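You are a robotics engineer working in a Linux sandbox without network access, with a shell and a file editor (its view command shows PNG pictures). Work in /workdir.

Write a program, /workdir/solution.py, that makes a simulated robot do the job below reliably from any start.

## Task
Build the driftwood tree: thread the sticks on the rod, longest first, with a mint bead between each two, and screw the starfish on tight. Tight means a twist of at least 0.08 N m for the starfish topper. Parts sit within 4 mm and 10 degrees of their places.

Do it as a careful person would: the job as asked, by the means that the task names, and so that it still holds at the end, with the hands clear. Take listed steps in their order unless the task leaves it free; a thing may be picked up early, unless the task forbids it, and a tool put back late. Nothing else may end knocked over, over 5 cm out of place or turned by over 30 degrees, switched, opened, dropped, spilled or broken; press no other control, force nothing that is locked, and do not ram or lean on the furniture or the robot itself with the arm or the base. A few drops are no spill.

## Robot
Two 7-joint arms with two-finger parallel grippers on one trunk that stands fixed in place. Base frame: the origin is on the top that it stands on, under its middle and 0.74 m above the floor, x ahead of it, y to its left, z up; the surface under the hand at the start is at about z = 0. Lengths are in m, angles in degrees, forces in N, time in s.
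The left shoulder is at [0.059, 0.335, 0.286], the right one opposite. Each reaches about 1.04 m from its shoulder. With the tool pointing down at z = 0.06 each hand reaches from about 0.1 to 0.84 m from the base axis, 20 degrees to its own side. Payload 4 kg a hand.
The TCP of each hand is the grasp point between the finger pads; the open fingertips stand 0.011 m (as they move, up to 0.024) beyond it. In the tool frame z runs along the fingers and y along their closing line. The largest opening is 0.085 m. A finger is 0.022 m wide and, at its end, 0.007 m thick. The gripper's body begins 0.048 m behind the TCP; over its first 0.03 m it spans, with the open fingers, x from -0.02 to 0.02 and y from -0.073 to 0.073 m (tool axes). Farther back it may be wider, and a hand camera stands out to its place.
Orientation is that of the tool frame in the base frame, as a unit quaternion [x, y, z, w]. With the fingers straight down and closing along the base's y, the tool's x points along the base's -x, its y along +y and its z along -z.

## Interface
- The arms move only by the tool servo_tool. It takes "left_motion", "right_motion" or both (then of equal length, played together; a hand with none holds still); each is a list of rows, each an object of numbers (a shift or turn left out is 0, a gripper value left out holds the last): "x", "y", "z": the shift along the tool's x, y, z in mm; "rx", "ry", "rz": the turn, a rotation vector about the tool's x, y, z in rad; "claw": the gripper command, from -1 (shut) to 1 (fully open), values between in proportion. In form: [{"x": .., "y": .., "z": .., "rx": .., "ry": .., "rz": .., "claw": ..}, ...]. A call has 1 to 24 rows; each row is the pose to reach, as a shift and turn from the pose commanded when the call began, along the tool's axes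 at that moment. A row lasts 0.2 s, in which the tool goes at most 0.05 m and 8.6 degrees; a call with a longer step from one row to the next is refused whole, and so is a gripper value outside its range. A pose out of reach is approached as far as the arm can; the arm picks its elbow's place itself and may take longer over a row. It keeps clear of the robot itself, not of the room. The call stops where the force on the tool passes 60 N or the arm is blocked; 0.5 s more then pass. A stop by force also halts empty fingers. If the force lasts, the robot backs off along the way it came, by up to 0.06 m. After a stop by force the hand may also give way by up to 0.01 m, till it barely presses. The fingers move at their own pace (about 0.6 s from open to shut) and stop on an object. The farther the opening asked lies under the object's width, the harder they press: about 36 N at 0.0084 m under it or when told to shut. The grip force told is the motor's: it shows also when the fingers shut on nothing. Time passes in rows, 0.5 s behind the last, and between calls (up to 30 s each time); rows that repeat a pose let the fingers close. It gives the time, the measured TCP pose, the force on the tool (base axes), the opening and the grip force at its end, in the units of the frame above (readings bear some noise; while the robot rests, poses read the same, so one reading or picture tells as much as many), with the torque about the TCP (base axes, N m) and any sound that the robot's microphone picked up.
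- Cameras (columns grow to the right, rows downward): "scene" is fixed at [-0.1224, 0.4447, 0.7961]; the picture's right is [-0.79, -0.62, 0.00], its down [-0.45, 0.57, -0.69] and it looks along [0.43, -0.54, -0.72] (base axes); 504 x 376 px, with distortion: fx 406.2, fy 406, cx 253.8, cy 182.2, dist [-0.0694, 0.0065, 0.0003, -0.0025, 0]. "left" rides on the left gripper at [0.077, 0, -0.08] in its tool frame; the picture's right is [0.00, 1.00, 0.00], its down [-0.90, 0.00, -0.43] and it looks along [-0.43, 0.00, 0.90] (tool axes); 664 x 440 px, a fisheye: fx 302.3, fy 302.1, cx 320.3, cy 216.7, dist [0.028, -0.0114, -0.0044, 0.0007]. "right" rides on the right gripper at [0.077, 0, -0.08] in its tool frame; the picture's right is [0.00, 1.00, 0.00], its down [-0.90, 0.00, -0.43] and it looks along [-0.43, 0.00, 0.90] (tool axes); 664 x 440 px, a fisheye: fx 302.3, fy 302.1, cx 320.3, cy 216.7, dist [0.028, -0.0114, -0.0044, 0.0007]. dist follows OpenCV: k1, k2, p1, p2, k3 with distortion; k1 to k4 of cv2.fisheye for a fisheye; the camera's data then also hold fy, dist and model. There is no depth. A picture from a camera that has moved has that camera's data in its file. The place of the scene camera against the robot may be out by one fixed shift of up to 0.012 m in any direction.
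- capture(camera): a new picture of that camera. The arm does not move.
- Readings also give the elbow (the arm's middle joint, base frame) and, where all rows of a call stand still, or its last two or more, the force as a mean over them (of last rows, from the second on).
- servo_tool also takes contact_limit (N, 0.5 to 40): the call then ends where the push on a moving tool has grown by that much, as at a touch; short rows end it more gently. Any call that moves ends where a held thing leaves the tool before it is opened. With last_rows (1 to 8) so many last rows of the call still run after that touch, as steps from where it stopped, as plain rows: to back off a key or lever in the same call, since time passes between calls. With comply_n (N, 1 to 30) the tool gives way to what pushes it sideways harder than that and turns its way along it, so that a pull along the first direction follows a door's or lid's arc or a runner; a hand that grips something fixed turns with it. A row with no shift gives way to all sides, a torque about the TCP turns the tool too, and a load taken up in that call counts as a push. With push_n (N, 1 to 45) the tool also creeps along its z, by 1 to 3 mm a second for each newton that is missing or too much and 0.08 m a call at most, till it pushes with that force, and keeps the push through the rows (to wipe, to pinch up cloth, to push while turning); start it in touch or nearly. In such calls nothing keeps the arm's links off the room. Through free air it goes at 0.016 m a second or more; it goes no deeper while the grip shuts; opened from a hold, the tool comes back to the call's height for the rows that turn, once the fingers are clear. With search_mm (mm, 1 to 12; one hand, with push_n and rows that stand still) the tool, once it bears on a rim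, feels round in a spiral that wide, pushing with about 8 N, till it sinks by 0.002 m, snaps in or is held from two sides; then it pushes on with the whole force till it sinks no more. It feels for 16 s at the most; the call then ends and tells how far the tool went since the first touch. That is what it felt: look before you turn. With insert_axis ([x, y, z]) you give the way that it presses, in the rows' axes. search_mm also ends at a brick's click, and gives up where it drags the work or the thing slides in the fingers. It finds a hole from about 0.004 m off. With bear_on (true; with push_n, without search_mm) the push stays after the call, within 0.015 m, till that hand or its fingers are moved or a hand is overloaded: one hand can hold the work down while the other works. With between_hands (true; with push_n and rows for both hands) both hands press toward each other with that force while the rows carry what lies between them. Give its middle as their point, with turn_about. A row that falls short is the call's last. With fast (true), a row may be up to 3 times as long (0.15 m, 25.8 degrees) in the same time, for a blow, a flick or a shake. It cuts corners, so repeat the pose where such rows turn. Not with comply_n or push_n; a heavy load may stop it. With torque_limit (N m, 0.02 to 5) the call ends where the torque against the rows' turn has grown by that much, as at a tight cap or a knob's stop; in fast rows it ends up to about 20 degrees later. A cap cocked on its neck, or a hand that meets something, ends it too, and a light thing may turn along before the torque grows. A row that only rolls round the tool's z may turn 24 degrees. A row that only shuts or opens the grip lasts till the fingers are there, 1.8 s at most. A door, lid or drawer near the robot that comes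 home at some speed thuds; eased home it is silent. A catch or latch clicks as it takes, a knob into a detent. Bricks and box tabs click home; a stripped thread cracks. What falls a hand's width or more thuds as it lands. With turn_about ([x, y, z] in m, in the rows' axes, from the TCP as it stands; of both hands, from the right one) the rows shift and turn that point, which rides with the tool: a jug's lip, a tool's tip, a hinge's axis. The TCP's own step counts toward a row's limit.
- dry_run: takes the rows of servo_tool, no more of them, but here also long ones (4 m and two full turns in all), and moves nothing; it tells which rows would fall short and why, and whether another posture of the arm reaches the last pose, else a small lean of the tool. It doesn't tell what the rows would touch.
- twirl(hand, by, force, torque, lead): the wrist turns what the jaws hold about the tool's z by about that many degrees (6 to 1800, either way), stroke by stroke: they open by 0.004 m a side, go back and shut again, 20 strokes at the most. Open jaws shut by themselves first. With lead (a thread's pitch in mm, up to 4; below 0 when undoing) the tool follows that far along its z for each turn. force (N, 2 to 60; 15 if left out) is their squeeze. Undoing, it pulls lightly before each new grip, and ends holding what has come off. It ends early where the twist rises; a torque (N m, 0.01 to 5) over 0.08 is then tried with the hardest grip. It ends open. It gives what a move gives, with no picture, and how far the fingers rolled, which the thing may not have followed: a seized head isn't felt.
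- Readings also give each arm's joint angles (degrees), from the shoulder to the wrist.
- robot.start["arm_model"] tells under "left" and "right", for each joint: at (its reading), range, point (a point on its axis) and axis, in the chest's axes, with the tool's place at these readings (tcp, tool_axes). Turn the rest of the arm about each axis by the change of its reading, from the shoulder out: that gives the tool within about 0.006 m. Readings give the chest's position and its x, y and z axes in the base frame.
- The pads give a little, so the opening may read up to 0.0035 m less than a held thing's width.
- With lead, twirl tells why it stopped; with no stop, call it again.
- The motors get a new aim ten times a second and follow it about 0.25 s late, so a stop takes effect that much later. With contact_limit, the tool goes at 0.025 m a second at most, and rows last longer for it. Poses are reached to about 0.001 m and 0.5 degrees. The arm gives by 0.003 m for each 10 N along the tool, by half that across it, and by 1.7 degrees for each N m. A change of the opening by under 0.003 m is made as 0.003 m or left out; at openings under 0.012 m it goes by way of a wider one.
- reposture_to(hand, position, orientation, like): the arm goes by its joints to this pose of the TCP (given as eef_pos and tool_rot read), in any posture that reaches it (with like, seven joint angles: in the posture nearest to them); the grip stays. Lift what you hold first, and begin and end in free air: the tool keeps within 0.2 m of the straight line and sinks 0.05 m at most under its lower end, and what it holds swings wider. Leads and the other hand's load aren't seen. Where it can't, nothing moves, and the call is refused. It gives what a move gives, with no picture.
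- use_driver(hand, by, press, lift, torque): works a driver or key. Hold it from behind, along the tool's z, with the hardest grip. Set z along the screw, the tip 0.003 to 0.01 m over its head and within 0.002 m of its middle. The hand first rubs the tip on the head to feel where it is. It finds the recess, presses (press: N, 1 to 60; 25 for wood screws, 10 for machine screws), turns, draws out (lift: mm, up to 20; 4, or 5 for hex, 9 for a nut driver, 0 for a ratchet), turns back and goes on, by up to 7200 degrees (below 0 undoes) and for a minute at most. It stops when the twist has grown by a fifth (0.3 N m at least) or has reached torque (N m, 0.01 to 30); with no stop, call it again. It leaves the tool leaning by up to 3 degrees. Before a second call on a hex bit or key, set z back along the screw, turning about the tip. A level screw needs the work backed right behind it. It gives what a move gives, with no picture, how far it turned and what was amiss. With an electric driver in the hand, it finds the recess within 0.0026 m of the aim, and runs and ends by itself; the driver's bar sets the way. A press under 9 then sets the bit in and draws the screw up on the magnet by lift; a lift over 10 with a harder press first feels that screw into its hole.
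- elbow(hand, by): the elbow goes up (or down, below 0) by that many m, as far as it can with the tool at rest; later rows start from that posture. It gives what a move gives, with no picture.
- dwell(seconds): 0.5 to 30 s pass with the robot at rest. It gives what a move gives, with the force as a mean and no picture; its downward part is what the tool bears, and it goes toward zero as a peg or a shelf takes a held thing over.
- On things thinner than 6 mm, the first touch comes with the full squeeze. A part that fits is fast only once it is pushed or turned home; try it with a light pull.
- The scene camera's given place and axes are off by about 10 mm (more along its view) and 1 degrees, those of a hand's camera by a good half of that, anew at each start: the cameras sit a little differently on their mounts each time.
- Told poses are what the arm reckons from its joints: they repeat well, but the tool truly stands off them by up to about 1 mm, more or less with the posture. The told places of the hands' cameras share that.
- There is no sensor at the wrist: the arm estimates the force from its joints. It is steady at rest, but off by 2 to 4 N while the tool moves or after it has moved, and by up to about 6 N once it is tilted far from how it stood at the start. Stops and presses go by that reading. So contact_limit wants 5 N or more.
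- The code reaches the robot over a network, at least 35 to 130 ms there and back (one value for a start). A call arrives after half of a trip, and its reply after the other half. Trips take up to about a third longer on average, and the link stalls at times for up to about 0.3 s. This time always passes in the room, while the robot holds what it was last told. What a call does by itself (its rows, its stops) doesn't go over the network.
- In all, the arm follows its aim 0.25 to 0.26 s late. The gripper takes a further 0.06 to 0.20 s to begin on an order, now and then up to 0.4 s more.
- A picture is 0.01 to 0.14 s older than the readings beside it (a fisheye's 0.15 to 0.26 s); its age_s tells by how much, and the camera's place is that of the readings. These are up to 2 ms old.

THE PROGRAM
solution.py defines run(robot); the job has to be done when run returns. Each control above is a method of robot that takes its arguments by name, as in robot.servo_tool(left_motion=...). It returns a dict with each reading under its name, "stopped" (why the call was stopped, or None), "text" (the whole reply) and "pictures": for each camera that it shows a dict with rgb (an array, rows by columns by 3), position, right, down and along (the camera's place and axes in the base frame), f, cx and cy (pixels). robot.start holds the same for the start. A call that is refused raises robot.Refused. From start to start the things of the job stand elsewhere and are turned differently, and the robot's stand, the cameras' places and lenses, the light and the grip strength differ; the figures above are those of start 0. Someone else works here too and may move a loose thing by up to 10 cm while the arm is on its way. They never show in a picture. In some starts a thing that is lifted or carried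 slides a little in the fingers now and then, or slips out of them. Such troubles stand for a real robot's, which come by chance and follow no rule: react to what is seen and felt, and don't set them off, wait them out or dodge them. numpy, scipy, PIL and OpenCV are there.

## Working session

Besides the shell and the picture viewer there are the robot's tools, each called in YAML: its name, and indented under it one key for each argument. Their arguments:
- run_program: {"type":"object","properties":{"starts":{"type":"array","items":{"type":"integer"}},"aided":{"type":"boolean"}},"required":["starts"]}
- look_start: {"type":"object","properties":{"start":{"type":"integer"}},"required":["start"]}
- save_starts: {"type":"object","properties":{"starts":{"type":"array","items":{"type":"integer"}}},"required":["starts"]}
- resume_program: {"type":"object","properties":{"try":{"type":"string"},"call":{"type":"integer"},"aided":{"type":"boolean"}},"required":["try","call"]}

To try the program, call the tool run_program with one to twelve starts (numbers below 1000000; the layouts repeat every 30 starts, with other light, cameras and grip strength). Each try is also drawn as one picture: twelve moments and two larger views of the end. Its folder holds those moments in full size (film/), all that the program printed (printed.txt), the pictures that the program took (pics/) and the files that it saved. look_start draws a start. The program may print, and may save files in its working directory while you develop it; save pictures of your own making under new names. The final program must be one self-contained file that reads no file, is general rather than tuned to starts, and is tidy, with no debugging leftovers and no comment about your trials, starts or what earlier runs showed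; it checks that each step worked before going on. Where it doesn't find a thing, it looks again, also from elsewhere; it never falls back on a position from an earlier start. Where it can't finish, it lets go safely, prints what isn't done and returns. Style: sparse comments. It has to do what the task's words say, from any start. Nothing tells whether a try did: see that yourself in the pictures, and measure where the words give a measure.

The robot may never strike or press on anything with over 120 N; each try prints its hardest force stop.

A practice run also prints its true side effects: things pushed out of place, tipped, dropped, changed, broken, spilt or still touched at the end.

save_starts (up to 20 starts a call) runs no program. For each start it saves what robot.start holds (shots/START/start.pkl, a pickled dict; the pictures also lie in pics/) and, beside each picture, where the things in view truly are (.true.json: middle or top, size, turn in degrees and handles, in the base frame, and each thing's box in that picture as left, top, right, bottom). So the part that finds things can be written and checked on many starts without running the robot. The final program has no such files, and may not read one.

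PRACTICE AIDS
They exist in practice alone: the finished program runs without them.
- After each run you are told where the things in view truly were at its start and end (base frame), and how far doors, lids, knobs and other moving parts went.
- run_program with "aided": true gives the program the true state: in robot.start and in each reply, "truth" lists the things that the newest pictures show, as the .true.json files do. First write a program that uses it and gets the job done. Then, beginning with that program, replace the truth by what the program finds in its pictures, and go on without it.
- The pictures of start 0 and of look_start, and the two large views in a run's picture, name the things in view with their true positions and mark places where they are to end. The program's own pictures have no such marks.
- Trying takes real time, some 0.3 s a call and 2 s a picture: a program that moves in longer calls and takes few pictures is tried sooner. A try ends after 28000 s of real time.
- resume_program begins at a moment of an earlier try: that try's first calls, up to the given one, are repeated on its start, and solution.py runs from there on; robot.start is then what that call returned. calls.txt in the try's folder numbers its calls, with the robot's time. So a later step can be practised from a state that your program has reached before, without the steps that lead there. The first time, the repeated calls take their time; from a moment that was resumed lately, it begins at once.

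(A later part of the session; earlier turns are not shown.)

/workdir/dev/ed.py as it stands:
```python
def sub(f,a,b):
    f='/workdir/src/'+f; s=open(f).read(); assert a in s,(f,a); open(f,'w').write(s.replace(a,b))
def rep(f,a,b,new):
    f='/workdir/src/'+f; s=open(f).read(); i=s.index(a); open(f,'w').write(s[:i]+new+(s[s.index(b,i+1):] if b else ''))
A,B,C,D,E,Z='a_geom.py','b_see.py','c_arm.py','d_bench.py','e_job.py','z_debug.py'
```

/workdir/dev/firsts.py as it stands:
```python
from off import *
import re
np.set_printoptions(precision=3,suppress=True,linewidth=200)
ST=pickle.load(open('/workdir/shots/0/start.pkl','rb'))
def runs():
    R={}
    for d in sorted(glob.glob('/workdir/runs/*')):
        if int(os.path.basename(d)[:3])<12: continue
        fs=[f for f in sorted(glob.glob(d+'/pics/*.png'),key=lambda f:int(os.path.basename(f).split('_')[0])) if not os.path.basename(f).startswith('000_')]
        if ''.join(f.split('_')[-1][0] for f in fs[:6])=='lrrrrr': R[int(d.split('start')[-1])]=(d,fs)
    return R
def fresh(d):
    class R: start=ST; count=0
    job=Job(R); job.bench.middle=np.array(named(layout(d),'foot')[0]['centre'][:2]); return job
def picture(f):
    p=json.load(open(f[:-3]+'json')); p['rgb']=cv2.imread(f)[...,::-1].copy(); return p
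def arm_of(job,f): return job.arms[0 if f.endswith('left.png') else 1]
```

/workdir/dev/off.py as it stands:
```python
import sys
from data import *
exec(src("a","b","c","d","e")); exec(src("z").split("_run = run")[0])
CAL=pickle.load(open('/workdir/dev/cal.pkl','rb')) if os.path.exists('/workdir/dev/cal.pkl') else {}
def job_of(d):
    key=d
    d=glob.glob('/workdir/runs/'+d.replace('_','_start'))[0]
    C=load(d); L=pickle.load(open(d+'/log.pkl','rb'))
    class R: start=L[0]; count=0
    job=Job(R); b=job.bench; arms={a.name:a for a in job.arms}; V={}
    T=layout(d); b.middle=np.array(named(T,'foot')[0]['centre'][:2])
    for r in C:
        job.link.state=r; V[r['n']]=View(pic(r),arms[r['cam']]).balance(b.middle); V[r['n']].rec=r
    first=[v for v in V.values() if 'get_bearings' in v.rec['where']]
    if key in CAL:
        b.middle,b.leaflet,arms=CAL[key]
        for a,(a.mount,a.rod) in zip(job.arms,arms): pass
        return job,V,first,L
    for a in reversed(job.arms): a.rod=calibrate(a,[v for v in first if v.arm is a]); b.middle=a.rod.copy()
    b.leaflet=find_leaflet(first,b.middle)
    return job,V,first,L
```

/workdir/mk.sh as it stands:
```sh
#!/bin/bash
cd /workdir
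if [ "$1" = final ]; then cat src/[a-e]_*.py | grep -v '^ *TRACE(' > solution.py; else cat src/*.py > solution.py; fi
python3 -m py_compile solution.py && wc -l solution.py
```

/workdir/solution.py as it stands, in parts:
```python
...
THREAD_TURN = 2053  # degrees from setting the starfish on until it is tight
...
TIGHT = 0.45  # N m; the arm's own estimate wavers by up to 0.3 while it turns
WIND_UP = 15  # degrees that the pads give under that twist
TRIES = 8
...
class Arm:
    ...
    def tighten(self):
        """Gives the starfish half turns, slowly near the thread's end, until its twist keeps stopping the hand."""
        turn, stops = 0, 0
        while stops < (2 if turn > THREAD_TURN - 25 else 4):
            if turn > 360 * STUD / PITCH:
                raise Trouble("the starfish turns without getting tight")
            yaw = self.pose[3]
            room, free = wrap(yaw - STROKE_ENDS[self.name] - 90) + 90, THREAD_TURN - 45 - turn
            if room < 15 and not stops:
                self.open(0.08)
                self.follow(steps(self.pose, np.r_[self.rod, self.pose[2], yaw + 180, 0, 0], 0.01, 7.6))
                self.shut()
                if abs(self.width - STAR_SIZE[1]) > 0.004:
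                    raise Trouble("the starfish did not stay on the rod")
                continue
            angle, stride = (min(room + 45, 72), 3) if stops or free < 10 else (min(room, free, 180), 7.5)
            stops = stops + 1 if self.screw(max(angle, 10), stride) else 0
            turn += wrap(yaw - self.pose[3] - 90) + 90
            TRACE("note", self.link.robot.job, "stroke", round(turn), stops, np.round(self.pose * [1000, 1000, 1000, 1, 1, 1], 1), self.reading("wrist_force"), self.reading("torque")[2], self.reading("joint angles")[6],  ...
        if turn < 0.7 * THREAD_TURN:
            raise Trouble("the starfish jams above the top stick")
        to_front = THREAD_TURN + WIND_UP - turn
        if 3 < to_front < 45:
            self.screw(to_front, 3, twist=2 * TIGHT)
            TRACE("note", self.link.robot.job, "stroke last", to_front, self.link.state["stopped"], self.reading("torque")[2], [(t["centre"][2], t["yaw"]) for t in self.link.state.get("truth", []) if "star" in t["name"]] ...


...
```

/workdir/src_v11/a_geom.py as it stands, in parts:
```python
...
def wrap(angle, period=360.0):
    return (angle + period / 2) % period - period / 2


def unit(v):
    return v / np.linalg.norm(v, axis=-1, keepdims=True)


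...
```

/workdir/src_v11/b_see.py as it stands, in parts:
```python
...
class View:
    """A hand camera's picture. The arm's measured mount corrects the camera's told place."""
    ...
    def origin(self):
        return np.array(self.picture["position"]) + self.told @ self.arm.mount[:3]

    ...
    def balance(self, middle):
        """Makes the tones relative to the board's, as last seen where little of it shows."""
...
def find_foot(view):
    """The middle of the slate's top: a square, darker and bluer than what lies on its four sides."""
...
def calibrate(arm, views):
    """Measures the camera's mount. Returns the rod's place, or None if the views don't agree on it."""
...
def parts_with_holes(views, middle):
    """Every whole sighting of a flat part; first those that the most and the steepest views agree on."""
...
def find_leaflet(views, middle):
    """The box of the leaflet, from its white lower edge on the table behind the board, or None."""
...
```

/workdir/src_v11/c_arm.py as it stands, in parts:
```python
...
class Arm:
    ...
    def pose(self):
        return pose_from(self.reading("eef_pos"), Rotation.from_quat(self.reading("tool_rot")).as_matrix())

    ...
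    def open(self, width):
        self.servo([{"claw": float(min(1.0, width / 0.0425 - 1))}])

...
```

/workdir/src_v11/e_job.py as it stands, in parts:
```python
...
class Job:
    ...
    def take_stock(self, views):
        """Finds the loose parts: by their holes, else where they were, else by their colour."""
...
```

```bash
cd /workdir && python3 - <<'EOF'
import glob,re
rows=[]
for f in sorted(glob.glob('runs/0[3-5]*/out.txt')):
    S=[l for l in open(f) if 'stroke' in l]
    if not S: continue
    P=[(int(l.split()[2]),int(l.split()[3]),re.findall(r'\[\(.*, (-?\d+)',l)) for l in S if 'last' not in l]
    last=[l.split('last')[1].strip()[:90] for l in S if 'last' in l]
    print(f[5:-8],[(t,s,*(int(y)%180 for y in ys)) for t,s,ys in P if s or t>2010],[re.sub(r'\.\d{5,}','',x) for x in last])
EOF
```

```text
031_start128 [(2059, 1, 92), (2061, 2, 89)] []
031_start131 [(2053, 1, 96), (2058, 2, 91)] []
031_start134 [(2042, 1, 108), (2069, 2, 83)] []
031_start136 [(2065, 1, 85), (2066, 2, 83)] []
033_start135 [(2063, 1, 96), (2064, 2, 94)] ['4 None 0.69 [(0.242, 93.0)]']
033_start138 [(2069, 1, 90), (2077, 2, 82)] []
033_start140 [(2048, 1, 111), (2050, 2, 109)] ['18 None 0.56 [(0.242, 94.0)]']
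034_start132 [(2061, 1, 99), (2062, 2, 97)] ['5 None 0.74 [(0.242, 94.0)]']
034_start138 [(2069, 1, 90), (2073, 2, 85)] []
034_start140 [(2062, 1, 98), (2065, 2, 95)] []
035_start132 [(2060, 1, 97), (2063, 2, 95)] ['5 None 0.66 [(0.242, 93.0)]']
037_start143 [(2056, 1, 104), (2063, 2, 98)] ['5 None 0.33 [(0.242, -85.0)]']
037_start170 [(2031, 1, 128), (2038, 2, 121)] ['29 None 0.43 [(0.242, -84.0)]']
041_start151 [(2061, 1, 99), (2062, 2, 96)] ['5 None 0.76 [(0.242, 94.0)]']
041_start153 [(2057, 1, 102), (2058, 2, 100)] ['9 None 0.27 [(0.242, -85.0)]']
041_start156 [(2047, 1, 113), (2053, 2, 107)] ['15 None 0.56 [(0.242, -85.0)]']
041_start161 [(2061, 1, 100), (2063, 2, 97)] ['5 None 0.23 [(0.242, -85.0)]']
041_start164 [(2047, 1, 112), (2059, 2, 101)] ['8 None 0.35 [(0.242, 94.0)]']
042_start152 [(2054, 1, 104), (2063, 2, 97)] ['4 None 0.49 [(0.242, -87.0)]']
052_start1008 [(2046, 1, 112), (2071, 2, 89)] []
052_start1071 [(2064, 1, 96), (2066, 2, 93)] []
052_start1110 [(1013, 1, 54), (2064, 1, 96), (2090, 2, 74)] []
052_start1113 [(2052, 1, 110), (2056, 2, 105)] ['12 None 0.58 [(0.242, -84.0)]']
052_start305 [(2060, 1, 101), (2074, 2, 88)] []
052_start7 [(2059, 1, 101), (2068, 2, 92)] []
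053_start1044 [(2062, 1, 99), (2063, 2, 96)] ['5 None 0.66 [(0.242, -85.0)]']
053_start1114 [(2052, 1, 108), (2059, 2, 101)] ['8 None 0.54 [(0.242, 94.0)]']
053_start1152 [(2048, 1, 112), (2069, 2, 91)] []
053_start7 [(2076, 1, 85), (2077, 2, 83)] []
054_start1079 [(2066, 1, 92), (2068, 2, 90)] []
054_start305 [(2063, 1, 97), (2064, 2, 94)] ['4 None 0.61 [(0.242, 93.0)]']
055_start1079 [(2062, 1, 96), (2064, 2, 94)] ['4 None 0.33 [(0.242, 92.0)]']
056_start1079 [(2062, 1, 96), (2076, 2, 84)] []
```

```bash
cd /workdir/dev && cat > /tmp/e.py <<'EOF'
from ed import *
sub(C,'''until its twist keeps stopping the hand."""
        turn, stops = 0, 0
        while stops < (2 if turn > THREAD_TURN - 25 else 4):
''','''until its twist stops the hand."""
        turn, stops = 0, 0
        # Away from the thread's end a stop may be noise, so there it has to repeat.
        while stops < (4 if turn < THREAD_TURN - 25 else 2 if turn > THREAD_TURN + 30 else 1):
''')
sub(A,"WIND_UP = 15 ","WIND_UP = 18 ")
EOF
PYTHONPATH=. python3 /tmp/e.py; cd .. && ./mk.sh final && awk 'length>120{print FILENAME":"FNR": "length}' solution.py; grep -n "TRACE\|truth\|open(.*\"[rw]\|pickle" solution.py; python3 -m pyflakes solution.py 2>&1 | head; python3 - <<'EOF'
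import ast,re,collections
s=open('/workdir/solution.py').read(); t=ast.parse(s)
names=[n.name for n in ast.walk(t) if isinstance(n,(ast.FunctionDef,ast.ClassDef))]
for n in t.body:
    if isinstance(n,ast.Assign): names+=[x.id for g in n.targets for x in ast.walk(g) if isinstance(x,ast.Name)]
c=collections.Counter(re.findall(r'\w+',s))
print('unused',[n for n in names if c[n]<2])
EOF
grep -n "#" solution.py | cut -c1-160
```

```text
1706 solution.py
python3.13: No module named pyflakes
unused []
14:# The kit, in metres. FAN is each stick's turn in the leaflet's view from above.
21:HOLE, STUD, PITCH = 0.008, 0.0105, 0.001  # STUD is the length of the rod's thinner, threaded end
22:THREAD_TURN = 2053  # degrees from setting the starfish on until it is tight
32:UPRIGHT = (0, 0)  # pitch and roll, as in RESTS: the ways in which a part can rest on the board
37:# The robot. A pose is x, y, z of the TCP, then yaw (the heading from the camera
38:# to the fingers), lean (above 0 the camera is low) and roll, in degrees.
43:REACH = np.array([1, 1, 1, 0.003, 0.004, 0.004])  # about how far the hand sweeps per unit of a pose
47:STROKE_ENDS = {"left": 30, "right": 135}  # the yaw at which a half turn of the starfish ends
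48:TIGHT = 0.45  # N m; the arm's own estimate wavers by up to 0.3 while it turns
49:WIND_UP = 18  # degrees that the pads give under that twist
238:        rgb[..., 0] += 4 * np.clip(rgb[..., 0] - 247, 0, None)  # clipped red was brighter still
240:        # Brightness, redness and blueness, all as logarithms.
314:        # Clipping hides how warm the board's colour is. The dark slate is never clipped and sets a bound.
354:    tones[..., 2] -= 0.2 * view.sample(view.glare, points)  # glare bleaches the board
374:            # Where the camera sees a side wall, that edge is not the top's.
906:        # Away from the thread's end a stop may be noise, so there it has to repeat.
960:        self.misses = []  # the grasps that have failed since the last one that worked
961:        self.stack = []  # the parts on the rod
1352:    # Looking
1492:    # Moving
1543:    # Building
1583:                    arm.open(arm.width + 0.005)  # a squeezed tip would flick aside when it is let go
1613:            # What slips right over the rod may well be on it.
1682:        # The starfish must not stand where the branches will cover it.
```

```bash
cd /workdir && cp solution.py final_v5.py && cp -r src src_v12
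```

```text
(no output)
```

run_program:
  starts: [312,313,314,315,316,317,318,319,320,321,322,323]

```text
start 312: the program ran to its end; ended at 850 s after 409 calls; force stops 0; side effects: none; picture: runs/057_start312/film.png
truly, at the start (base frame, m): driftwood stick middle [0.343, 0.145, 0.019], turned -88.0 degrees; mint barrel bead middle [0.408, -0.255, 0.02], turned -90.0 degrees; driftwood stick middle [0.287, -0.285, 0.019], turned -92.0 degrees; mint barrel bead middle [0.42, -0.317, 0.02], turned 28.0 degrees; driftwood stick middle [0.459, 0.135, 0.019], turned -93.0 degrees; mint barrel bead middle [0.408, -0.365, 0.02], turned -90.0 degrees; driftwood stick middle [0.283, 0.13, 0.019], turned -87.0 degrees; mint barrel bead middle [0.463, -0.28, 0.02], turned -90.0 degrees; driftwood stick middle [0.348, -0.305, 0.019], turned -86.0 degrees; mint barrel bead middle [0.472, -0.334, 0.02], turned -36.0 degrees; driftwood stick middle [0.401, 0.08, 0.019], turned -93.0 degrees; starfish topper middle [0.46, -0.183, 0.044], turned -3.0 degrees; driftwood tree leaflet middle [0.623, -0.033, 0.133], turned -92.0 degrees; slate tree foot middle [0.368, -0.07, 0.115], turned -90.0 degrees; driftwood project board middle [0.368, -0.07, 0.011], turned -90.0 degrees
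truly, at the end (base frame, m): driftwood stick middle [0.368, -0.07, 0.059], turned -84.0 degrees; driftwood stick middle [0.367, -0.07, 0.087], turned -116.0 degrees; driftwood stick middle [0.369, -0.07, 0.116], turned -71.0 degrees; driftwood stick middle [0.368, -0.07, 0.145], turned 77.0 degrees; mint barrel bead middle [0.368, -0.07, 0.189], turned -91.0 degrees; driftwood stick middle [0.368, -0.07, 0.174], turned -63.0 degrees; driftwood stick middle [0.368, -0.071, 0.203], turned -99.0 degrees; starfish topper middle [0.368, -0.07, 0.242], turned 92.0 degrees
The tree is built and the starfish is tight.

start 313: the program ran to its end; ended at 906 s after 450 calls; force stops 0; side effects: none; picture: runs/057_start313/film.png
truly, at the start (base frame, m): driftwood stick middle [0.251, 0.151, 0.019], turned 87.0 degrees; mint barrel bead middle [0.297, -0.22, 0.02], turned -71.0 degrees; driftwood stick middle [0.187, -0.235, 0.019], turned -92.0 degrees; mint barrel bead middle [0.308, -0.26, 0.02], turned -90.0 degrees; driftwood stick middle [0.359, 0.185, 0.019], turned -93.0 degrees; mint barrel bead middle [0.308, -0.315, 0.02], turned -90.0 degrees; driftwood stick middle [0.183, 0.18, 0.019], turned -87.0 degrees; mint barrel bead middle [0.361, -0.212, 0.02], turned 39.0 degrees; driftwood stick middle [0.248, -0.255, 0.019], turned -86.0 degrees; mint barrel bead middle [0.363, -0.29, 0.02], turned -90.0 degrees; driftwood stick middle [0.301, 0.13, 0.019], turned -93.0 degrees; starfish topper middle [0.332, -0.163, 0.044], turned -22.0 degrees; driftwood tree leaflet middle [0.514, -0.051, 0.133], turned -90.0 degrees; slate tree foot middle [0.268, -0.02, 0.115], turned -90.0 degrees; driftwood project board middle [0.268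, -0.02, 0.011], turned -90.0 degrees
truly, at the end (base frame, m): driftwood stick middle [0.268, -0.021, 0.059], turned 97.0 degrees; mint barrel bead middle [0.269, -0.02, 0.189], turned -64.0 degrees; driftwood stick middle [0.267, -0.019, 0.087], turned -115.0 degrees; driftwood stick middle [0.267, -0.021, 0.116], turned 108.0 degrees; mint barrel bead middle [0.268, -0.02, 0.073], turned -92.0 degrees; driftwood stick middle [0.269, -0.02, 0.145], turned -102.0 degrees; mint barrel bead middle [0.269, -0.02, 0.131], turned 29.0 degrees; driftwood stick middle [0.268, -0.021, 0.174], turned -64.0 degrees; driftwood stick middle [0.269, -0.02, 0.203], turned -98.0 degrees; starfish topper middle [0.268, -0.02, 0.242], turned 84.0 degrees
Starting this step again, because the stick is not between the fingers.
The tree is built and the starfish is tight.

start 314: the program ran to its end; ended at 987 s after 478 calls; force stops 0; side effects: none; picture: runs/057_start314/film.png
truly, at the start (base frame, m): driftwood stick middle [0.343, 0.245, 0.019], turned -88.0 degrees; mint barrel bead middle [0.408, -0.155, 0.02], turned -90.0 degrees; driftwood stick middle [0.287, -0.185, 0.019], turned -92.0 degrees; mint barrel bead middle [0.408, -0.21, 0.02], turned -90.0 degrees; driftwood stick middle [0.459, 0.235, 0.019], turned -93.0 degrees; mint barrel bead middle [0.408, -0.265, 0.02], turned -90.0 degrees; driftwood stick middle [0.283, 0.23, 0.019], turned -87.0 degrees; mint barrel bead middle [0.463, -0.18, 0.02], turned -90.0 degrees; driftwood stick middle [0.348, -0.205, 0.019], turned -86.0 degrees; mint barrel bead middle [0.463, -0.24, 0.02], turned -90.0 degrees; driftwood stick middle [0.401, 0.18, 0.019], turned -93.0 degrees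; starfish topper middle [0.496, -0.09, 0.044], turned 73.0 degrees; driftwood tree leaflet middle [0.63, 0.041, 0.133], turned -92.0 degrees; slate tree foot middle [0.368, 0.03, 0.115], turned -90.0 degrees; driftwood project board middle [0.368, 0.03, 0.011], turned -90.0 degrees
truly, at the end (base frame, m): driftwood stick middle [0.368, 0.029, 0.059], turned -84.0 degrees; driftwood stick middle [0.367, 0.03, 0.087], turned -114.0 degrees; driftwood stick middle [0.369, 0.029, 0.116], turned -72.0 degrees; mint barrel bead middle [0.369, 0.029, 0.189], turned -91.0 degrees; driftwood stick middle [0.369, 0.03, 0.145], turned -101.0 degrees; driftwood stick middle [0.368, 0.029, 0.174], turned -64.0 degrees; driftwood stick middle [0.368, 0.029, 0.203], turned -98.0 degrees; starfish topper middle [0.368, 0.029, 0.242], turned 82.0 degrees
Starting this step again, because the starfish is no longer where it was.
The tree is built and the starfish is tight.

start 315: the program ran to its end; ended at 1261 s after 638 calls; force stops 0; side effects: none; picture: runs/057_start315/film.png
truly, at the start (base frame, m): driftwood stick middle [0.243, 0.245, 0.019], turned -88.0 degrees; mint barrel bead middle [0.308, -0.155, 0.02], turned -90.0 degrees; driftwood stick middle [0.173, -0.171, 0.019], turned -69.0 degrees; mint barrel bead middle [0.308, -0.21, 0.02], turned -90.0 degrees; driftwood stick middle [0.359, 0.235, 0.019], turned -93.0 degrees; mint barrel bead middle [0.308, -0.265, 0.02], turned -90.0 degrees; driftwood stick middle [0.163, 0.228, 0.019], turned 55.0 degrees; mint barrel bead middle [0.363, -0.18, 0.02], turned -90.0 degrees; driftwood stick middle [0.248, -0.205, 0.019], turned -86.0 degrees; mint barrel bead middle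 [0.363, -0.24, 0.02], turned -90.0 degrees; driftwood stick middle [0.301, 0.18, 0.019], turned -93.0 degrees; starfish topper middle [0.382, -0.125, 0.044], turned -81.0 degrees; driftwood tree leaflet middle [0.526, 0.03, 0.133], turned -91.0 degrees; slate tree foot middle [0.268, 0.03, 0.115], turned -90.0 degrees; driftwood project board middle [0.268, 0.03, 0.011], turned -90.0 degrees
truly, at the end (base frame, m): driftwood stick middle [0.268, 0.029, 0.059], turned -83.0 degrees; mint barrel bead middle [0.268, 0.029, 0.16], turned -110.0 degrees; driftwood stick middle [0.268, 0.029, 0.087], turned 65.0 degrees; driftwood stick middle [0.267, 0.03, 0.116], turned 110.0 degrees; mint barrel bead middle [0.267, 0.029, 0.102], turned -90.0 degrees; driftwood stick middle [0.267, 0.03, 0.145], turned -101.0 degrees; mint barrel bead middle [0.267, 0.03, 0.189], turned -77.0 degrees; driftwood stick middle [0.268, 0.029, 0.174], turned -65.0 degrees; mint barrel bead middle [0.268, 0.03, 0.073], turned -94.0 degrees; driftwood stick middle [0.268, 0.03, 0.203], turned -98.0 degrees; starfish topper middle [0.268, 0.03, 0.242], turned 92.0 degrees
Starting this step again, because the stick is not between the fingers.
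Starting this step again, because the stick slipped out of the fingers.
The tree is built and the starfish is tight.

start 316: the program ran to its end; ended at 1005 s after 508 calls; force stops 0; side effects: none; picture: runs/057_start316/film.png
truly, at the start (base frame, m): driftwood stick middle [0.243, 0.295, 0.019], turned -88.0 degrees; mint barrel bead middle [0.316, -0.115, 0.02], turned -31.0 degrees; driftwood stick middle [0.187, -0.135, 0.019], turned -92.0 degrees; mint barrel bead middle [0.308, -0.16, 0.02], turned -90.0 degrees; driftwood stick middle [0.359, 0.285, 0.019], turned -93.0 degrees; mint barrel bead middle [0.308, -0.215, 0.02], turned -90.0 degrees; driftwood stick middle [0.183, 0.28, 0.019], turned -87.0 degrees; mint barrel bead middle [0.363, -0.13, 0.02], turned -90.0 degrees; driftwood stick middle [0.248, -0.155, 0.019], turned -86.0 degrees; mint barrel bead middle [0.363, -0.19, 0.02], turned -90.0 degrees; driftwood stick middle [0.301, 0.23, 0.019], turned -93.0 degrees; starfish topper middle [0.376, 0.118, 0.044], turned -134.0 degrees; driftwood tree leaflet middle [0.522, 0.036, 0.133], turned -91.0 degrees; slate tree foot middle [0.268, 0.08, 0.115], turned -90.0 degrees; driftwood project board middle [0.268, 0.08, 0.011], turned -90.0 degrees
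truly, at the end (base frame, m): driftwood stick middle [0.268, 0.081, 0.059], turned -83.0 degrees; mint barrel bead middle [0.267, 0.08, 0.16], turned -31.0 degrees; driftwood stick middle [0.266, 0.081, 0.087], turned -114.0 degrees; driftwood stick middle [0.267, 0.08, 0.116], turned 109.0 degrees; mint barrel bead middle [0.267, 0.079, 0.102], turned -94.0 degrees; driftwood stick middle [0.267, 0.08, 0.145], turned -101.0 degrees; driftwood stick middle [0.268, 0.08, 0.174], turned -63.0 degrees; driftwood stick middle [0.268, 0.08, 0.203], turned -98.0 degrees; starfish topper middle [0.268, 0.08, 0.242], turned -88.0 degrees
Starting this step again, because the fingers met something beside the stick.
The tree is built and the starfish is tight.

start 317: the program ran to its end; ended at 1008 s after 470 calls; force stops 0; side effects: none; picture: runs/057_start317/film.png
truly, at the start (base frame, m): driftwood stick middle [0.293, 0.245, 0.019], turned -88.0 degrees; mint barrel bead middle [0.358, -0.155, 0.02], turned -90.0 degrees; driftwood stick middle [0.237, -0.185, 0.019], turned -92.0 degrees; mint barrel bead middle [0.369, -0.213, 0.02], turned -159.0 degrees; driftwood stick middle [0.409, 0.235, 0.019], turned -93.0 degrees; mint barrel bead middle [0.358, -0.265, 0.02], turned -90.0 degrees; driftwood stick middle [0.233, 0.23, 0.019], turned -87.0 degrees; mint barrel bead middle [0.413, -0.18, 0.02], turned -90.0 degrees; driftwood stick middle [0.298, -0.205, 0.019], turned -86.0 degrees; mint barrel bead middle [0.425, -0.244, 0.02], turned -167.0 degrees; driftwood stick middle [0.351, 0.18, 0.019], turned -93.0 degrees; starfish topper middle [0.416, 0.017, 0.044], turned -107.0 degrees; driftwood tree leaflet middle [0.575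, -0.024, 0.133], turned -92.0 degrees; slate tree foot middle [0.318, 0.03, 0.115], turned -90.0 degrees; driftwood project board middle [0.318, 0.03, 0.011], turned -90.0 degrees
truly, at the end (base frame, m): driftwood stick middle [0.317, 0.03, 0.059], turned -83.0 degrees; driftwood stick middle [0.316, 0.03, 0.087], turned -115.0 degrees; mint barrel bead middle [0.318, 0.029, 0.189], turned -133.0 degrees; driftwood stick middle [0.317, 0.029, 0.116], turned 109.0 degrees; driftwood stick middle [0.318, 0.03, 0.145], turned -101.0 degrees; driftwood stick middle [0.317, 0.029, 0.174], turned -64.0 degrees; driftwood stick middle [0.317, 0.03, 0.203], turned -98.0 degrees; starfish topper middle [0.317, 0.03, 0.242], turned -94.0 degrees
Starting this step again, because the bead is not between the fingers.
The tree is built and the starfish is tight.

start 318: the program ran to its end; ended at 1309 s after 655 calls; force stops 0; side effects: none; picture: runs/057_start318/film.png
truly, at the start (base frame, m): driftwood stick middle [0.243, 0.245, 0.019], turned -88.0 degrees; mint barrel bead middle [0.308, -0.155, 0.02], turned -90.0 degrees; driftwood stick middle [0.187, -0.185, 0.019], turned -92.0 degrees; mint barrel bead middle [0.308, -0.21, 0.02], turned -90.0 degrees; driftwood stick middle [0.349, 0.227, 0.019], turned -90.0 degrees; mint barrel bead middle [0.308, -0.265, 0.02], turned -90.0 degrees; driftwood stick middle [0.183, 0.23, 0.019], turned -87.0 degrees; mint barrel bead middle [0.363, -0.18, 0.02], turned -90.0 degrees; driftwood stick middle [0.257, -0.196, 0.019], turned -106.0 degrees; mint barrel bead middle [0.363, -0.24, 0.02], turned -90.0 degrees; driftwood stick middle [0.301, 0.18, 0.019], turned -93.0 degrees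; starfish topper middle [0.427, 0.076, 0.027], turned -100.0 degrees; driftwood tree leaflet middle [0.528, 0.03, 0.133], turned -90.0 degrees; slate tree foot middle [0.268, 0.03, 0.115], turned -90.0 degrees; driftwood project board middle [0.268, 0.03, 0.011], turned -90.0 degrees
truly, at the end (base frame, m): driftwood stick middle [0.268, 0.029, 0.059], turned -84.0 degrees; driftwood stick middle [0.267, 0.03, 0.087], turned -116.0 degrees; driftwood stick middle [0.268, 0.03, 0.116], turned -72.0 degrees; driftwood stick middle [0.268, 0.03, 0.145], turned -101.0 degrees; mint barrel bead middle [0.268, 0.03, 0.16], turned -95.0 degrees; driftwood stick middle [0.267, 0.03, 0.174], turned -65.0 degrees; driftwood stick middle [0.268, 0.029, 0.203], turned -98.0 degrees; starfish topper middle [0.268, 0.03, 0.242], turned -89.0 degrees
Starting this step again, because the bead is not between the fingers.
The tree is built and the starfish is tight.

start 319: the program ran to its end; ended at 818 s after 386 calls; force stops 0; side effects: none; picture: runs/057_start319/film.png
truly, at the start (base frame, m): driftwood stick middle [0.243, 0.145, 0.019], turned -88.0 degrees; mint barrel bead middle [0.293, -0.255, 0.02], turned 54.0 degrees; driftwood stick middle [0.187, -0.285, 0.019], turned -92.0 degrees; mint barrel bead middle [0.308, -0.31, 0.02], turned -90.0 degrees; driftwood stick middle [0.359, 0.135, 0.019], turned -93.0 degrees; mint barrel bead middle [0.308, -0.365, 0.02], turned -90.0 degrees; driftwood stick middle [0.183, 0.13, 0.019], turned -87.0 degrees; mint barrel bead middle [0.363, -0.28, 0.02], turned -90.0 degrees; driftwood stick middle [0.248, -0.305, 0.019], turned -86.0 degrees; mint barrel bead middle [0.352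, -0.33, 0.02], turned 85.0 degrees; driftwood stick middle [0.301, 0.08, 0.019], turned -93.0 degrees; starfish topper middle [0.365, -0.227, 0.044], turned -161.0 degrees; driftwood tree leaflet middle [0.52, -0.059, 0.133], turned -91.0 degrees; slate tree foot middle [0.268, -0.07, 0.115], turned -90.0 degrees; driftwood project board middle [0.268, -0.07, 0.011], turned -90.0 degrees
truly, at the end (base frame, m): driftwood stick middle [0.268, -0.069, 0.059], turned -84.0 degrees; driftwood stick middle [0.268, -0.069, 0.087], turned -115.0 degrees; mint barrel bead middle [0.268, -0.069, 0.131], turned -97.0 degrees; driftwood stick middle [0.268, -0.07, 0.116], turned 108.0 degrees; mint barrel bead middle [0.269, -0.07, 0.16], turned -91.0 degrees; driftwood stick middle [0.269, -0.07, 0.145], turned -101.0 degrees; driftwood stick middle [0.268, -0.069, 0.174], turned -63.0 degrees; driftwood stick middle [0.268, -0.069, 0.203], turned -98.0 degrees; starfish topper middle [0.268, -0.07, 0.242], turned -90.0 degrees
The tree is built and the starfish is tight.

start 320: the program ran to its end; ended at 1258 s after 588 calls; force stops 0; side effects: none; picture: runs/057_start320/film.png
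truly, at the start (base frame, m): driftwood stick middle [0.293, 0.245, 0.019], turned -88.0 degrees; mint barrel bead middle [0.358, -0.155, 0.02], turned -90.0 degrees; driftwood stick middle [0.237, -0.185, 0.019], turned -92.0 degrees; mint barrel bead middle [0.358, -0.21, 0.02], turned -90.0 degrees; driftwood stick middle [0.409, 0.235, 0.019], turned -93.0 degrees; mint barrel bead middle [0.358, -0.265, 0.02], turned -90.0 degrees; driftwood stick middle [0.216, 0.22, 0.019], turned 61.0 degrees; mint barrel bead middle [0.413, -0.18, 0.02], turned -90.0 degrees; driftwood stick middle [0.298, -0.205, 0.019], turned -86.0 degrees; mint barrel bead middle [0.413, -0.24, 0.02], turned -90.0 degrees; driftwood stick middle [0.348, 0.165, 0.019], turned 110.0 degrees; starfish topper middle [0.48, -0.122, 0.025], turned 79.0 degrees; driftwood tree leaflet middle [0.583, 0.026, 0.133], turned -90.0 degrees; slate tree foot middle [0.318, 0.03, 0.115], turned -90.0 degrees; driftwood project board middle [0.318, 0.03, 0.011], turned -90.0 degrees
truly, at the end (base frame, m): driftwood stick middle [0.318, 0.03, 0.059], turned -83.0 degrees; mint barrel bead middle [0.318, 0.03, 0.073], turned -98.0 degrees; driftwood stick middle [0.317, 0.03, 0.087], turned -115.0 degrees; mint barrel bead middle [0.319, 0.03, 0.131], turned -90.0 degrees; driftwood stick middle [0.318, 0.03, 0.116], turned 109.0 degrees; driftwood stick middle [0.318, 0.03, 0.145], turned 81.0 degrees; mint barrel bead middle [0.319, 0.031, 0.102], turned -90.0 degrees; driftwood stick middle [0.319, 0.03, 0.174], turned -64.0 degrees; mint barrel bead middle [0.318, 0.03, 0.16], turned -84.0 degrees; driftwood stick middle [0.318, 0.03, 0.203], turned 83.0 degrees; starfish topper middle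 [0.318, 0.03, 0.242], turned -91.0 degrees
Starting this step again, because the bead is not between the fingers.
The tree is built and the starfish is tight.

start 321: the program ran to its end; ended at 1054 s after 538 calls; force stops 0; side effects: none; picture: runs/057_start321/film.png
truly, at the start (base frame, m): driftwood stick middle [0.243, 0.245, 0.019], turned -88.0 degrees; mint barrel bead middle [0.308, -0.155, 0.02], turned -90.0 degrees; driftwood stick middle [0.173, -0.203, 0.019], turned 91.0 degrees; mint barrel bead middle [0.308, -0.21, 0.02], turned -90.0 degrees; driftwood stick middle [0.359, 0.235, 0.019], turned -93.0 degrees; mint barrel bead middle [0.308, -0.265, 0.02], turned -90.0 degrees; driftwood stick middle [0.183, 0.23, 0.019], turned -87.0 degrees; mint barrel bead middle [0.363, -0.18, 0.02], turned -90.0 degrees; driftwood stick middle [0.248, -0.205, 0.019], turned -86.0 degrees; mint barrel bead middle [0.363, -0.24, 0.02], turned -90.0 degrees; driftwood stick middle [0.301, 0.18, 0.019], turned -93.0 degrees; starfish topper middle [0.29, -0.085, 0.044], turned 105.0 degrees; driftwood tree leaflet middle [0.517, 0.057, 0.133], turned -89.0 degrees; slate tree foot middle [0.268, 0.03, 0.115], turned -90.0 degrees; driftwood project board middle [0.268, 0.03, 0.011], turned -90.0 degrees
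truly, at the end (base frame, m): driftwood stick middle [0.268, 0.03, 0.059], turned -84.0 degrees; driftwood stick middle [0.269, 0.029, 0.087], turned 64.0 degrees; driftwood stick middle [0.266, 0.029, 0.116], turned 109.0 degrees; driftwood stick middle [0.268, 0.03, 0.145], turned -101.0 degrees; mint barrel bead middle [0.268, 0.029, 0.102], turned -96.0 degrees; driftwood stick middle [0.267, 0.029, 0.174], turned -64.0 degrees; mint barrel bead middle [0.268, 0.029, 0.16], turned -89.0 degrees; driftwood stick middle [0.268, 0.029, 0.203], turned -96.0 degrees; starfish topper middle [0.268, 0.03, 0.242], turned 90.0 degrees
Starting this step again, because the fingers met something beside the stick.
The tree is built and the starfish is tight.

start 322: the program ran to its end; ended at 1068 s after 518 calls; force stops 0; side effects: none; picture: runs/057_start322/film.png
truly, at the start (base frame, m): driftwood stick middle [0.293, 0.295, 0.019], turned -88.0 degrees; mint barrel bead middle [0.342, -0.094, 0.02], turned 120.0 degrees; driftwood stick middle [0.237, -0.135, 0.019], turned -92.0 degrees; mint barrel bead middle [0.351, -0.175, 0.02], turned -122.0 degrees; driftwood stick middle [0.409, 0.285, 0.019], turned -93.0 degrees; mint barrel bead middle [0.34, -0.226, 0.02], turned 169.0 degrees; driftwood stick middle [0.24, 0.262, 0.019], turned -81.0 degrees; mint barrel bead middle [0.413, -0.13, 0.02], turned -90.0 degrees; driftwood stick middle [0.298, -0.155, 0.019], turned -86.0 degrees; mint barrel bead middle [0.413, -0.19, 0.02], turned -90.0 degrees; driftwood stick middle [0.351, 0.23, 0.019], turned -93.0 degrees; starfish topper middle [0.412, -0.009, 0.044], turned -106.0 degrees; driftwood tree leaflet middle [0.561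, 0.112, 0.133], turned -90.0 degrees; slate tree foot middle [0.318, 0.08, 0.115], turned -90.0 degrees; driftwood project board middle [0.318, 0.08, 0.011], turned -90.0 degrees
truly, at the end (base frame, m): driftwood stick middle [0.317, 0.08, 0.059], turned -83.0 degrees; driftwood stick middle [0.317, 0.081, 0.087], turned -114.0 degrees; mint barrel bead middle [0.319, 0.08, 0.189], turned -124.0 degrees; driftwood stick middle [0.318, 0.079, 0.116], turned 109.0 degrees; mint barrel bead middle [0.319, 0.079, 0.16], turned 179.0 degrees; driftwood stick middle [0.319, 0.079, 0.145], turned -101.0 degrees; driftwood stick middle [0.318, 0.08, 0.174], turned -64.0 degrees; mint barrel bead middle [0.319, 0.08, 0.102], turned -91.0 degrees; driftwood stick middle [0.318, 0.079, 0.203], turned -98.0 degrees; starfish topper middle [0.318, 0.08, 0.242], turned -89.0 degrees
The tree is built and the starfish is tight.

start 323: the program ran to its end; ended at 1100 s after 541 calls; force stops 0; side effects: none; picture: runs/057_start323/film.png
truly, at the start (base frame, m): driftwood stick middle [0.243, 0.295, 0.019], turned -88.0 degrees; mint barrel bead middle [0.308, -0.105, 0.02], turned -90.0 degrees; driftwood stick middle [0.187, -0.135, 0.019], turned -92.0 degrees; mint barrel bead middle [0.308, -0.16, 0.02], turned -90.0 degrees; driftwood stick middle [0.359, 0.285, 0.019], turned -93.0 degrees; mint barrel bead middle [0.308, -0.215, 0.02], turned -90.0 degrees; driftwood stick middle [0.183, 0.28, 0.019], turned -87.0 degrees; mint barrel bead middle [0.363, -0.13, 0.02], turned -90.0 degrees; driftwood stick middle [0.248, -0.155, 0.019], turned -86.0 degrees; mint barrel bead middle [0.363, -0.19, 0.02], turned -90.0 degrees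; driftwood stick middle [0.301, 0.23, 0.019], turned -93.0 degrees; starfish topper middle [0.391, 0.038, 0.044], turned -116.0 degrees; driftwood tree leaflet middle [0.531, 0.11, 0.133], turned -91.0 degrees; slate tree foot middle [0.268, 0.08, 0.115], turned -90.0 degrees; driftwood project board middle [0.268, 0.08, 0.011], turned -90.0 degrees
truly, at the end (base frame, m): driftwood stick middle [0.268, 0.08, 0.059], turned -85.0 degrees; mint barrel bead middle [0.269, 0.08, 0.131], turned -97.0 degrees; driftwood stick middle [0.267, 0.08, 0.087], turned -116.0 degrees; mint barrel bead middle [0.269, 0.08, 0.102], turned -95.0 degrees; driftwood stick middle [0.268, 0.079, 0.116], turned 109.0 degrees; mint barrel bead middle [0.268, 0.08, 0.189], turned -107.0 degrees; driftwood stick middle [0.269, 0.08, 0.145], turned -101.0 degrees; mint barrel bead middle [0.269, 0.08, 0.073], turned -89.0 degrees; driftwood stick middle [0.268, 0.08, 0.174], turned -65.0 degrees; mint barrel bead middle [0.268, 0.081, 0.16], turned -86.0 degrees; driftwood stick middle [0.268, 0.08, 0.203], turned -98.0 degrees; starfish topper middle [0.268, 0.08, 0.242], turned -89.0 degrees
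Starting this step again, because the fingers met something beside the stick.
The tree is built and the starfish is tight.
```

```bash
cd /workdir && for d in runs/057_*; do echo "$d: $(tr '\n' '|' < $d/printed.txt)"; done; ls runs/057_start316 runs/057_start316/film; ls runs/057_start316/pics | grep png | tr '\n' ' '; python3 - <<'EOF'
import cv2,glob,numpy as np
ims=[]
for d in sorted(glob.glob('runs/057_*')):
    f=sorted(glob.glob(d+'/film/*'))
    im=cv2.imread(d+'/film.png')[600:1000,52:588]
    cv2.putText(im,d[-3:],(5,25),0,.9,(0,0,255),2); ims.append(im)
cv2.imwrite('view/ends.png',cv2.resize(np.vstack([np.hstack(ims[i:i+4]) for i in (0,4,8)]),None,fx=.85,fy=.85,interpolation=cv2.INTER_AREA))
EOF
```

```text
runs/057_start312: The tree is built and the starfish is tight.|
runs/057_start313: Starting this step again, because the stick is not between the fingers.|The tree is built and the starfish is tight.|
runs/057_start314: Starting this step again, because the starfish is no longer where it was.|The tree is built and the starfish is tight.|
runs/057_start315: Starting this step again, because the stick is not between the fingers.|Starting this step again, because the stick slipped out of the fingers.|The tree is built and the starfish is tight.|
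runs/057_start316: Starting this step again, because the fingers met something beside the stick.|The tree is built and the starfish is tight.|
runs/057_start317: Starting this step again, because the bead is not between the fingers.|The tree is built and the starfish is tight.|
runs/057_start318: Starting this step again, because the bead is not between the fingers.|The tree is built and the starfish is tight.|
runs/057_start319: The tree is built and the starfish is tight.|
runs/057_start320: Starting this step again, because the bead is not between the fingers.|The tree is built and the starfish is tight.|
runs/057_start321: Starting this step again, because the fingers met something beside the stick.|The tree is built and the starfish is tight.|
runs/057_start322: The tree is built and the starfish is tight.|
runs/057_start323: Starting this step again, because the fingers met something beside the stick.|The tree is built and the starfish is tight.|
runs/057_start316:
calls.txt
film
film.png
pics
printed.txt
solution.py

runs/057_start316/film:
00_0s.png
01_39s.png
02_90s.png
03_115s.png
04_166s.png
05_239s.png
06_337s.png
07_473s.png
08_661s.png
09_775s.png
10_906s.png
11_1005s.png
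000_left.png 000_right.png 000_scene.png 006_left.png 009_right.png 015_right.png 020_right.png 023_right.png 027_right.png 041_left.png 045_left.png 050_left.png 055_left.png 065_left.png 076_left.png 081_left.png 087_left.png 093_right.png 098_right.png 105_right.png 113_left.png 118_left.png 144_right.png 149_right.png 176_left.png 180_left.png 205_right.png 209_right.png 235_left.png 239_left.png 266_right.png 271_right.png 290_right.png 295_right.png 311_left.png 314_left.png 318_left.png 323_right.png 326_right.png 329_right.png 340_left.png 344_left.png 369_right.png 374_right.png 389_right.png 394_right.png 411_right.png 416_right.png 430_right.png 434_right.png 448_right.png 451_right.png 455_right.png 459_right.png 463_right.png 473_right.png 487_left.png 491_left.png 
```

View /workdir/view/ends.png

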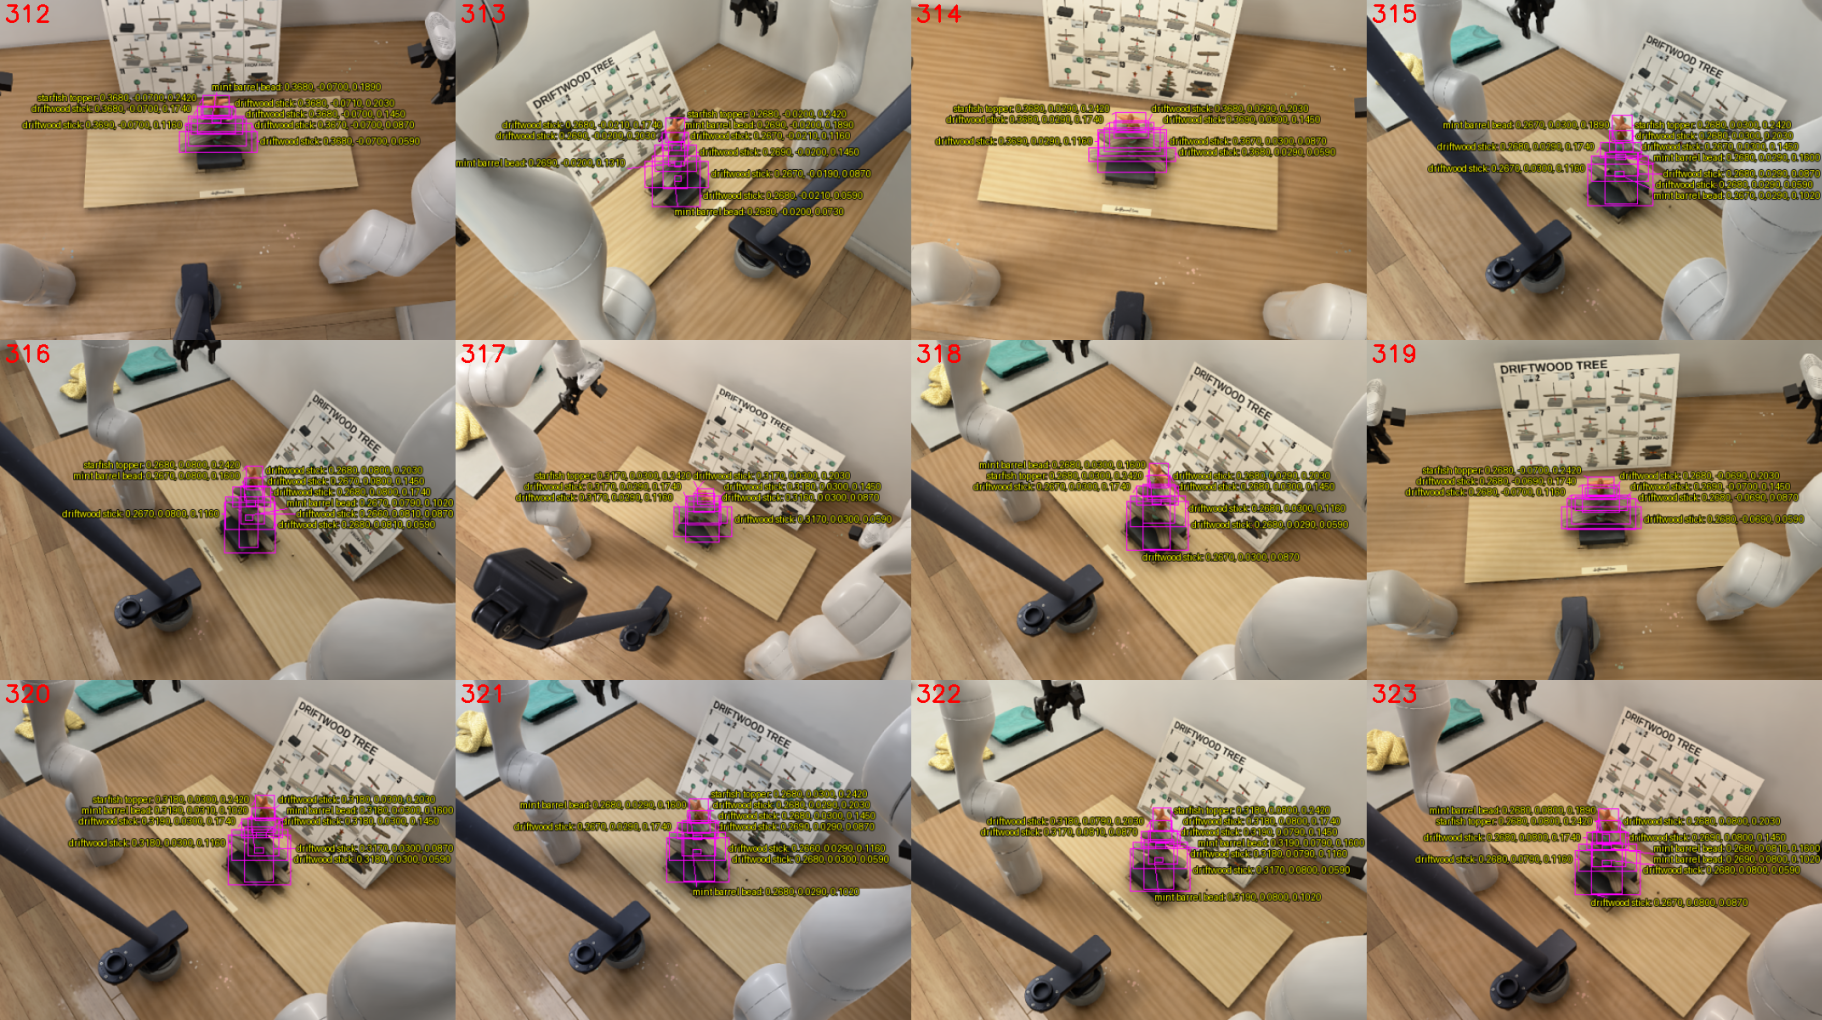

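```bash
cd /workdir/dev && cat > t48.py <<'EOF'
from firsts import *
import io,contextlib
for s in eval(sys.argv[1]):
    d='/workdir/runs/057_start%d'%s
    fs=[f for f in sorted(glob.glob(d+'/pics/*.png')) if not os.path.basename(f).startswith('000_')]
    class R: start=ST; count=0
    job=Job(R); b=job.bench
    b.middle=np.mean([find_foot(View(picture(f),arm_of(job,f))) for f in fs[:2]],0)[:2]
    mk=lambda f:View(picture(f),arm_of(job,f)).balance(b.middle)
    V=[mk(f) for f in fs[:10]]
    for a in reversed(job.arms): a.rod=calibrate(a,[v for v in V if v.arm is a]); b.middle=a.rod
    b.leaflet=find_leaflet(V,b.middle)
    with contextlib.redirect_stdout(io.StringIO()): job.take_stock(V)
    known=list(b.loose); out=[]
    for f in fs[10:]:
        v=mk(f); n=os.path.basename(f)[:5]
        out.append('%s@%d'%(n,1000*v.pose[2]))
        if v.origin[2]>.38:
            for p in parts_with_holes([v],b.middle):
                if unit(v.origin-p.centre)[2]<.85 or abs(p.centre[:2]-b.middle).max()<.06: continue
                k=min((k for k in known if k.size==p.size),key=lambda k:np.linalg.norm(k.centre-p.centre))
                if np.linalg.norm(k.centre-p.centre)>.006:
                    out.append('**%s%d moved %d mm %d deg**'%(p.kind,1000*p.size[0],1000*np.linalg.norm(k.centre-p.centre),wrap(p.yaw-k.yaw,180))); known.append(p)
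    print(s,' '.join(out[:40]),'\n')
EOF
(OMP_NUM_THREADS=1 timeout 550 python3 t48.py "[316,321,313,317]" > /tmp/a.txt 2>&1 & OMP_NUM_THREADS=1 timeout 550 python3 t48.py "[323,315,318,320]" > /tmp/b.txt 2>&1; wait); cat /tmp/a.txt /tmp/b.txt
```

```text
316 065_l@108 076_l@318 **stick190 moved 29 mm 2 deg** 081_l@317 087_l@309 093_r@317 098_r@309 105_r@318 113_l@109 118_l@39 144_r@108 149_r@38 176_l@109 180_l@39 205_r@107 209_r@38 235_l@109 239_l@39 266_r@108 271_r@38 290_r@106 295_r@36 311_l@318 **stick115 moved 73 mm -63 deg** 314_l@318 318_l@310 323_r@309 326_r@318 329_r@317 340_l@109 344_l@39 369_r@109 374_r@38 389_r@108 394_r@39 411_r@107 416_r@38 430_r@108 434_r@38 448_r@266 

321 073_r@117 078_r@45 101_l@318 105_l@318 109_l@310 114_r@317 119_r@309 124_r@318 135_l@109 143_l@318 **stick190 moved 30 mm 0 deg** 147_l@318 153_l@310 159_r@309 162_r@318 166_r@317 174_r@106 179_r@37 197_l@319 201_l@318 204_l@318 **stick190 moved 67 mm 59 deg** 210_r@309 215_r@317 219_r@318 227_l@109 231_l@39 254_r@109 258_r@38 275_r@108 280_r@39 299_r@107 303_r@39 330_l@109 335_l@39 357_r@109 361_r@39 382_l@109 386_l@39 410_r@109 

313 081_r@106 086_r@36 097_l@318 **stick190 moved 78 mm 0 deg** 100_l@318 105_l@310 109_r@318 113_r@309 117_r@318 128_l@108 132_l@39 154_r@109 159_r@38 179_r@108 183_r@38 202_r@109 206_r@38 231_l@109 235_l@39 261_r@109 265_r@39 282_r@109 286_r@39 303_r@108 307_r@39 330_l@108 335_l@39 356_r@108 360_r@39 375_r@108 379_r@37 391_r@266 394_r@266 400_r@267 404_r@287 408_r@243 419_r@266 424_r@116 428_r@46 

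317 062_l@109 067_l@39 094_r@108 098_r@39 130_l@109 135_l@39 165_r@108 169_r@38 195_l@109 199_l@39 223_r@109 228_r@39 250_l@109 255_l@39 276_r@108 280_r@38 289_l@319 292_l@318 295_l@310 300_r@317 **bead22 moved 44 mm 0 deg** 303_r@310 307_r@318 314_r@108 318_r@39 336_r@108 340_r@38 359_r@108 364_r@38 388_l@108 392_l@39 406_l@267 410_l@267 419_l@242 424_l@287 428_l@267 434_l@267 444_r@115 448_r@46 

323 066_l@109 077_l@319 **stick190 moved 30 mm 1 deg** 082_l@319 088_l@310 094_r@318 098_r@309 105_r@318 110_r@107 115_r@36 130_l@318 **stick190 moved 62 mm 29 deg** 133_l@318 138_l@311 143_r@308 147_r@318 150_r@318 160_l@109 165_l@38 187_r@109 192_r@38 221_l@109 225_l@39 248_r@109 252_r@39 276_l@108 280_l@39 305_r@109 310_r@38 330_r@106 334_r@36 350_l@317 354_l@319 **stick115 moved 74 mm -64 deg** 357_l@317 362_r@309 366_r@317 370_r@317 **bead22 moved 250 mm 0 deg** 381_l@109 

315 067_l@108 072_l@38 101_r@108 105_r@38 134_l@107 139_l@37 158_l@317 162_l@317 165_l@310 170_r@317 **stick165 moved 60 mm 68 deg** 174_r@309 180_r@317 192_l@109 197_l@41 204_l@318 **stick165 moved 77 mm -7 deg** 208_l@317 214_l@310 219_r@310 222_r@318 225_r@317 233_r@108 237_r@38 247_l@318 **stick165 moved 8 mm -1 deg** 251_l@318 254_l@318 260_r@308 265_r@317 269_r@318 277_r@108 281_r@38 300_l@318 **stick165 moved 387 mm 82 deg** 304_l@310 309_l@318 315_r@310 319_r@318 325_r@310 

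318 061_l@139 065_l@124 077_l@139 083_l@139 100_r@100 124_l@318 127_l@319 130_l@310 135_r@317 138_r@309 142_r@318 148_r@130 152_r@130 164_r@151 168_r@131 176_r@102 197_l@318 201_l@318 205_l@310 210_r@310 213_r@317 218_r@317 222_r@130 227_r@129 239_r@151 243_r@130 248_r@106 275_l@318 280_l@318 283_l@318 288_r@310 294_r@317 299_r@317 306_l@109 311_l@39 334_r@109 339_r@39 347_l@318 351_l@309 355_l@318 

320 068_r@140 075_r@139 079_r@124 088_r@138 100_r@101 123_l@318 126_l@317 129_l@309 134_r@318 137_r@309 142_r@318 148_r@132 152_r@132 163_r@153 168_r@132 172_r@108 198_l@317 201_l@317 204_l@309 210_r@309 214_r@318 217_r@318 227_l@108 231_l@39 255_r@109 259_r@38 286_l@108 290_l@38 318_r@109 323_r@38 347_l@109 351_l@39 375_r@109 379_r@38 401_l@108 406_l@38 427_r@108 431_r@39 447_r@108 451_r@38 
```

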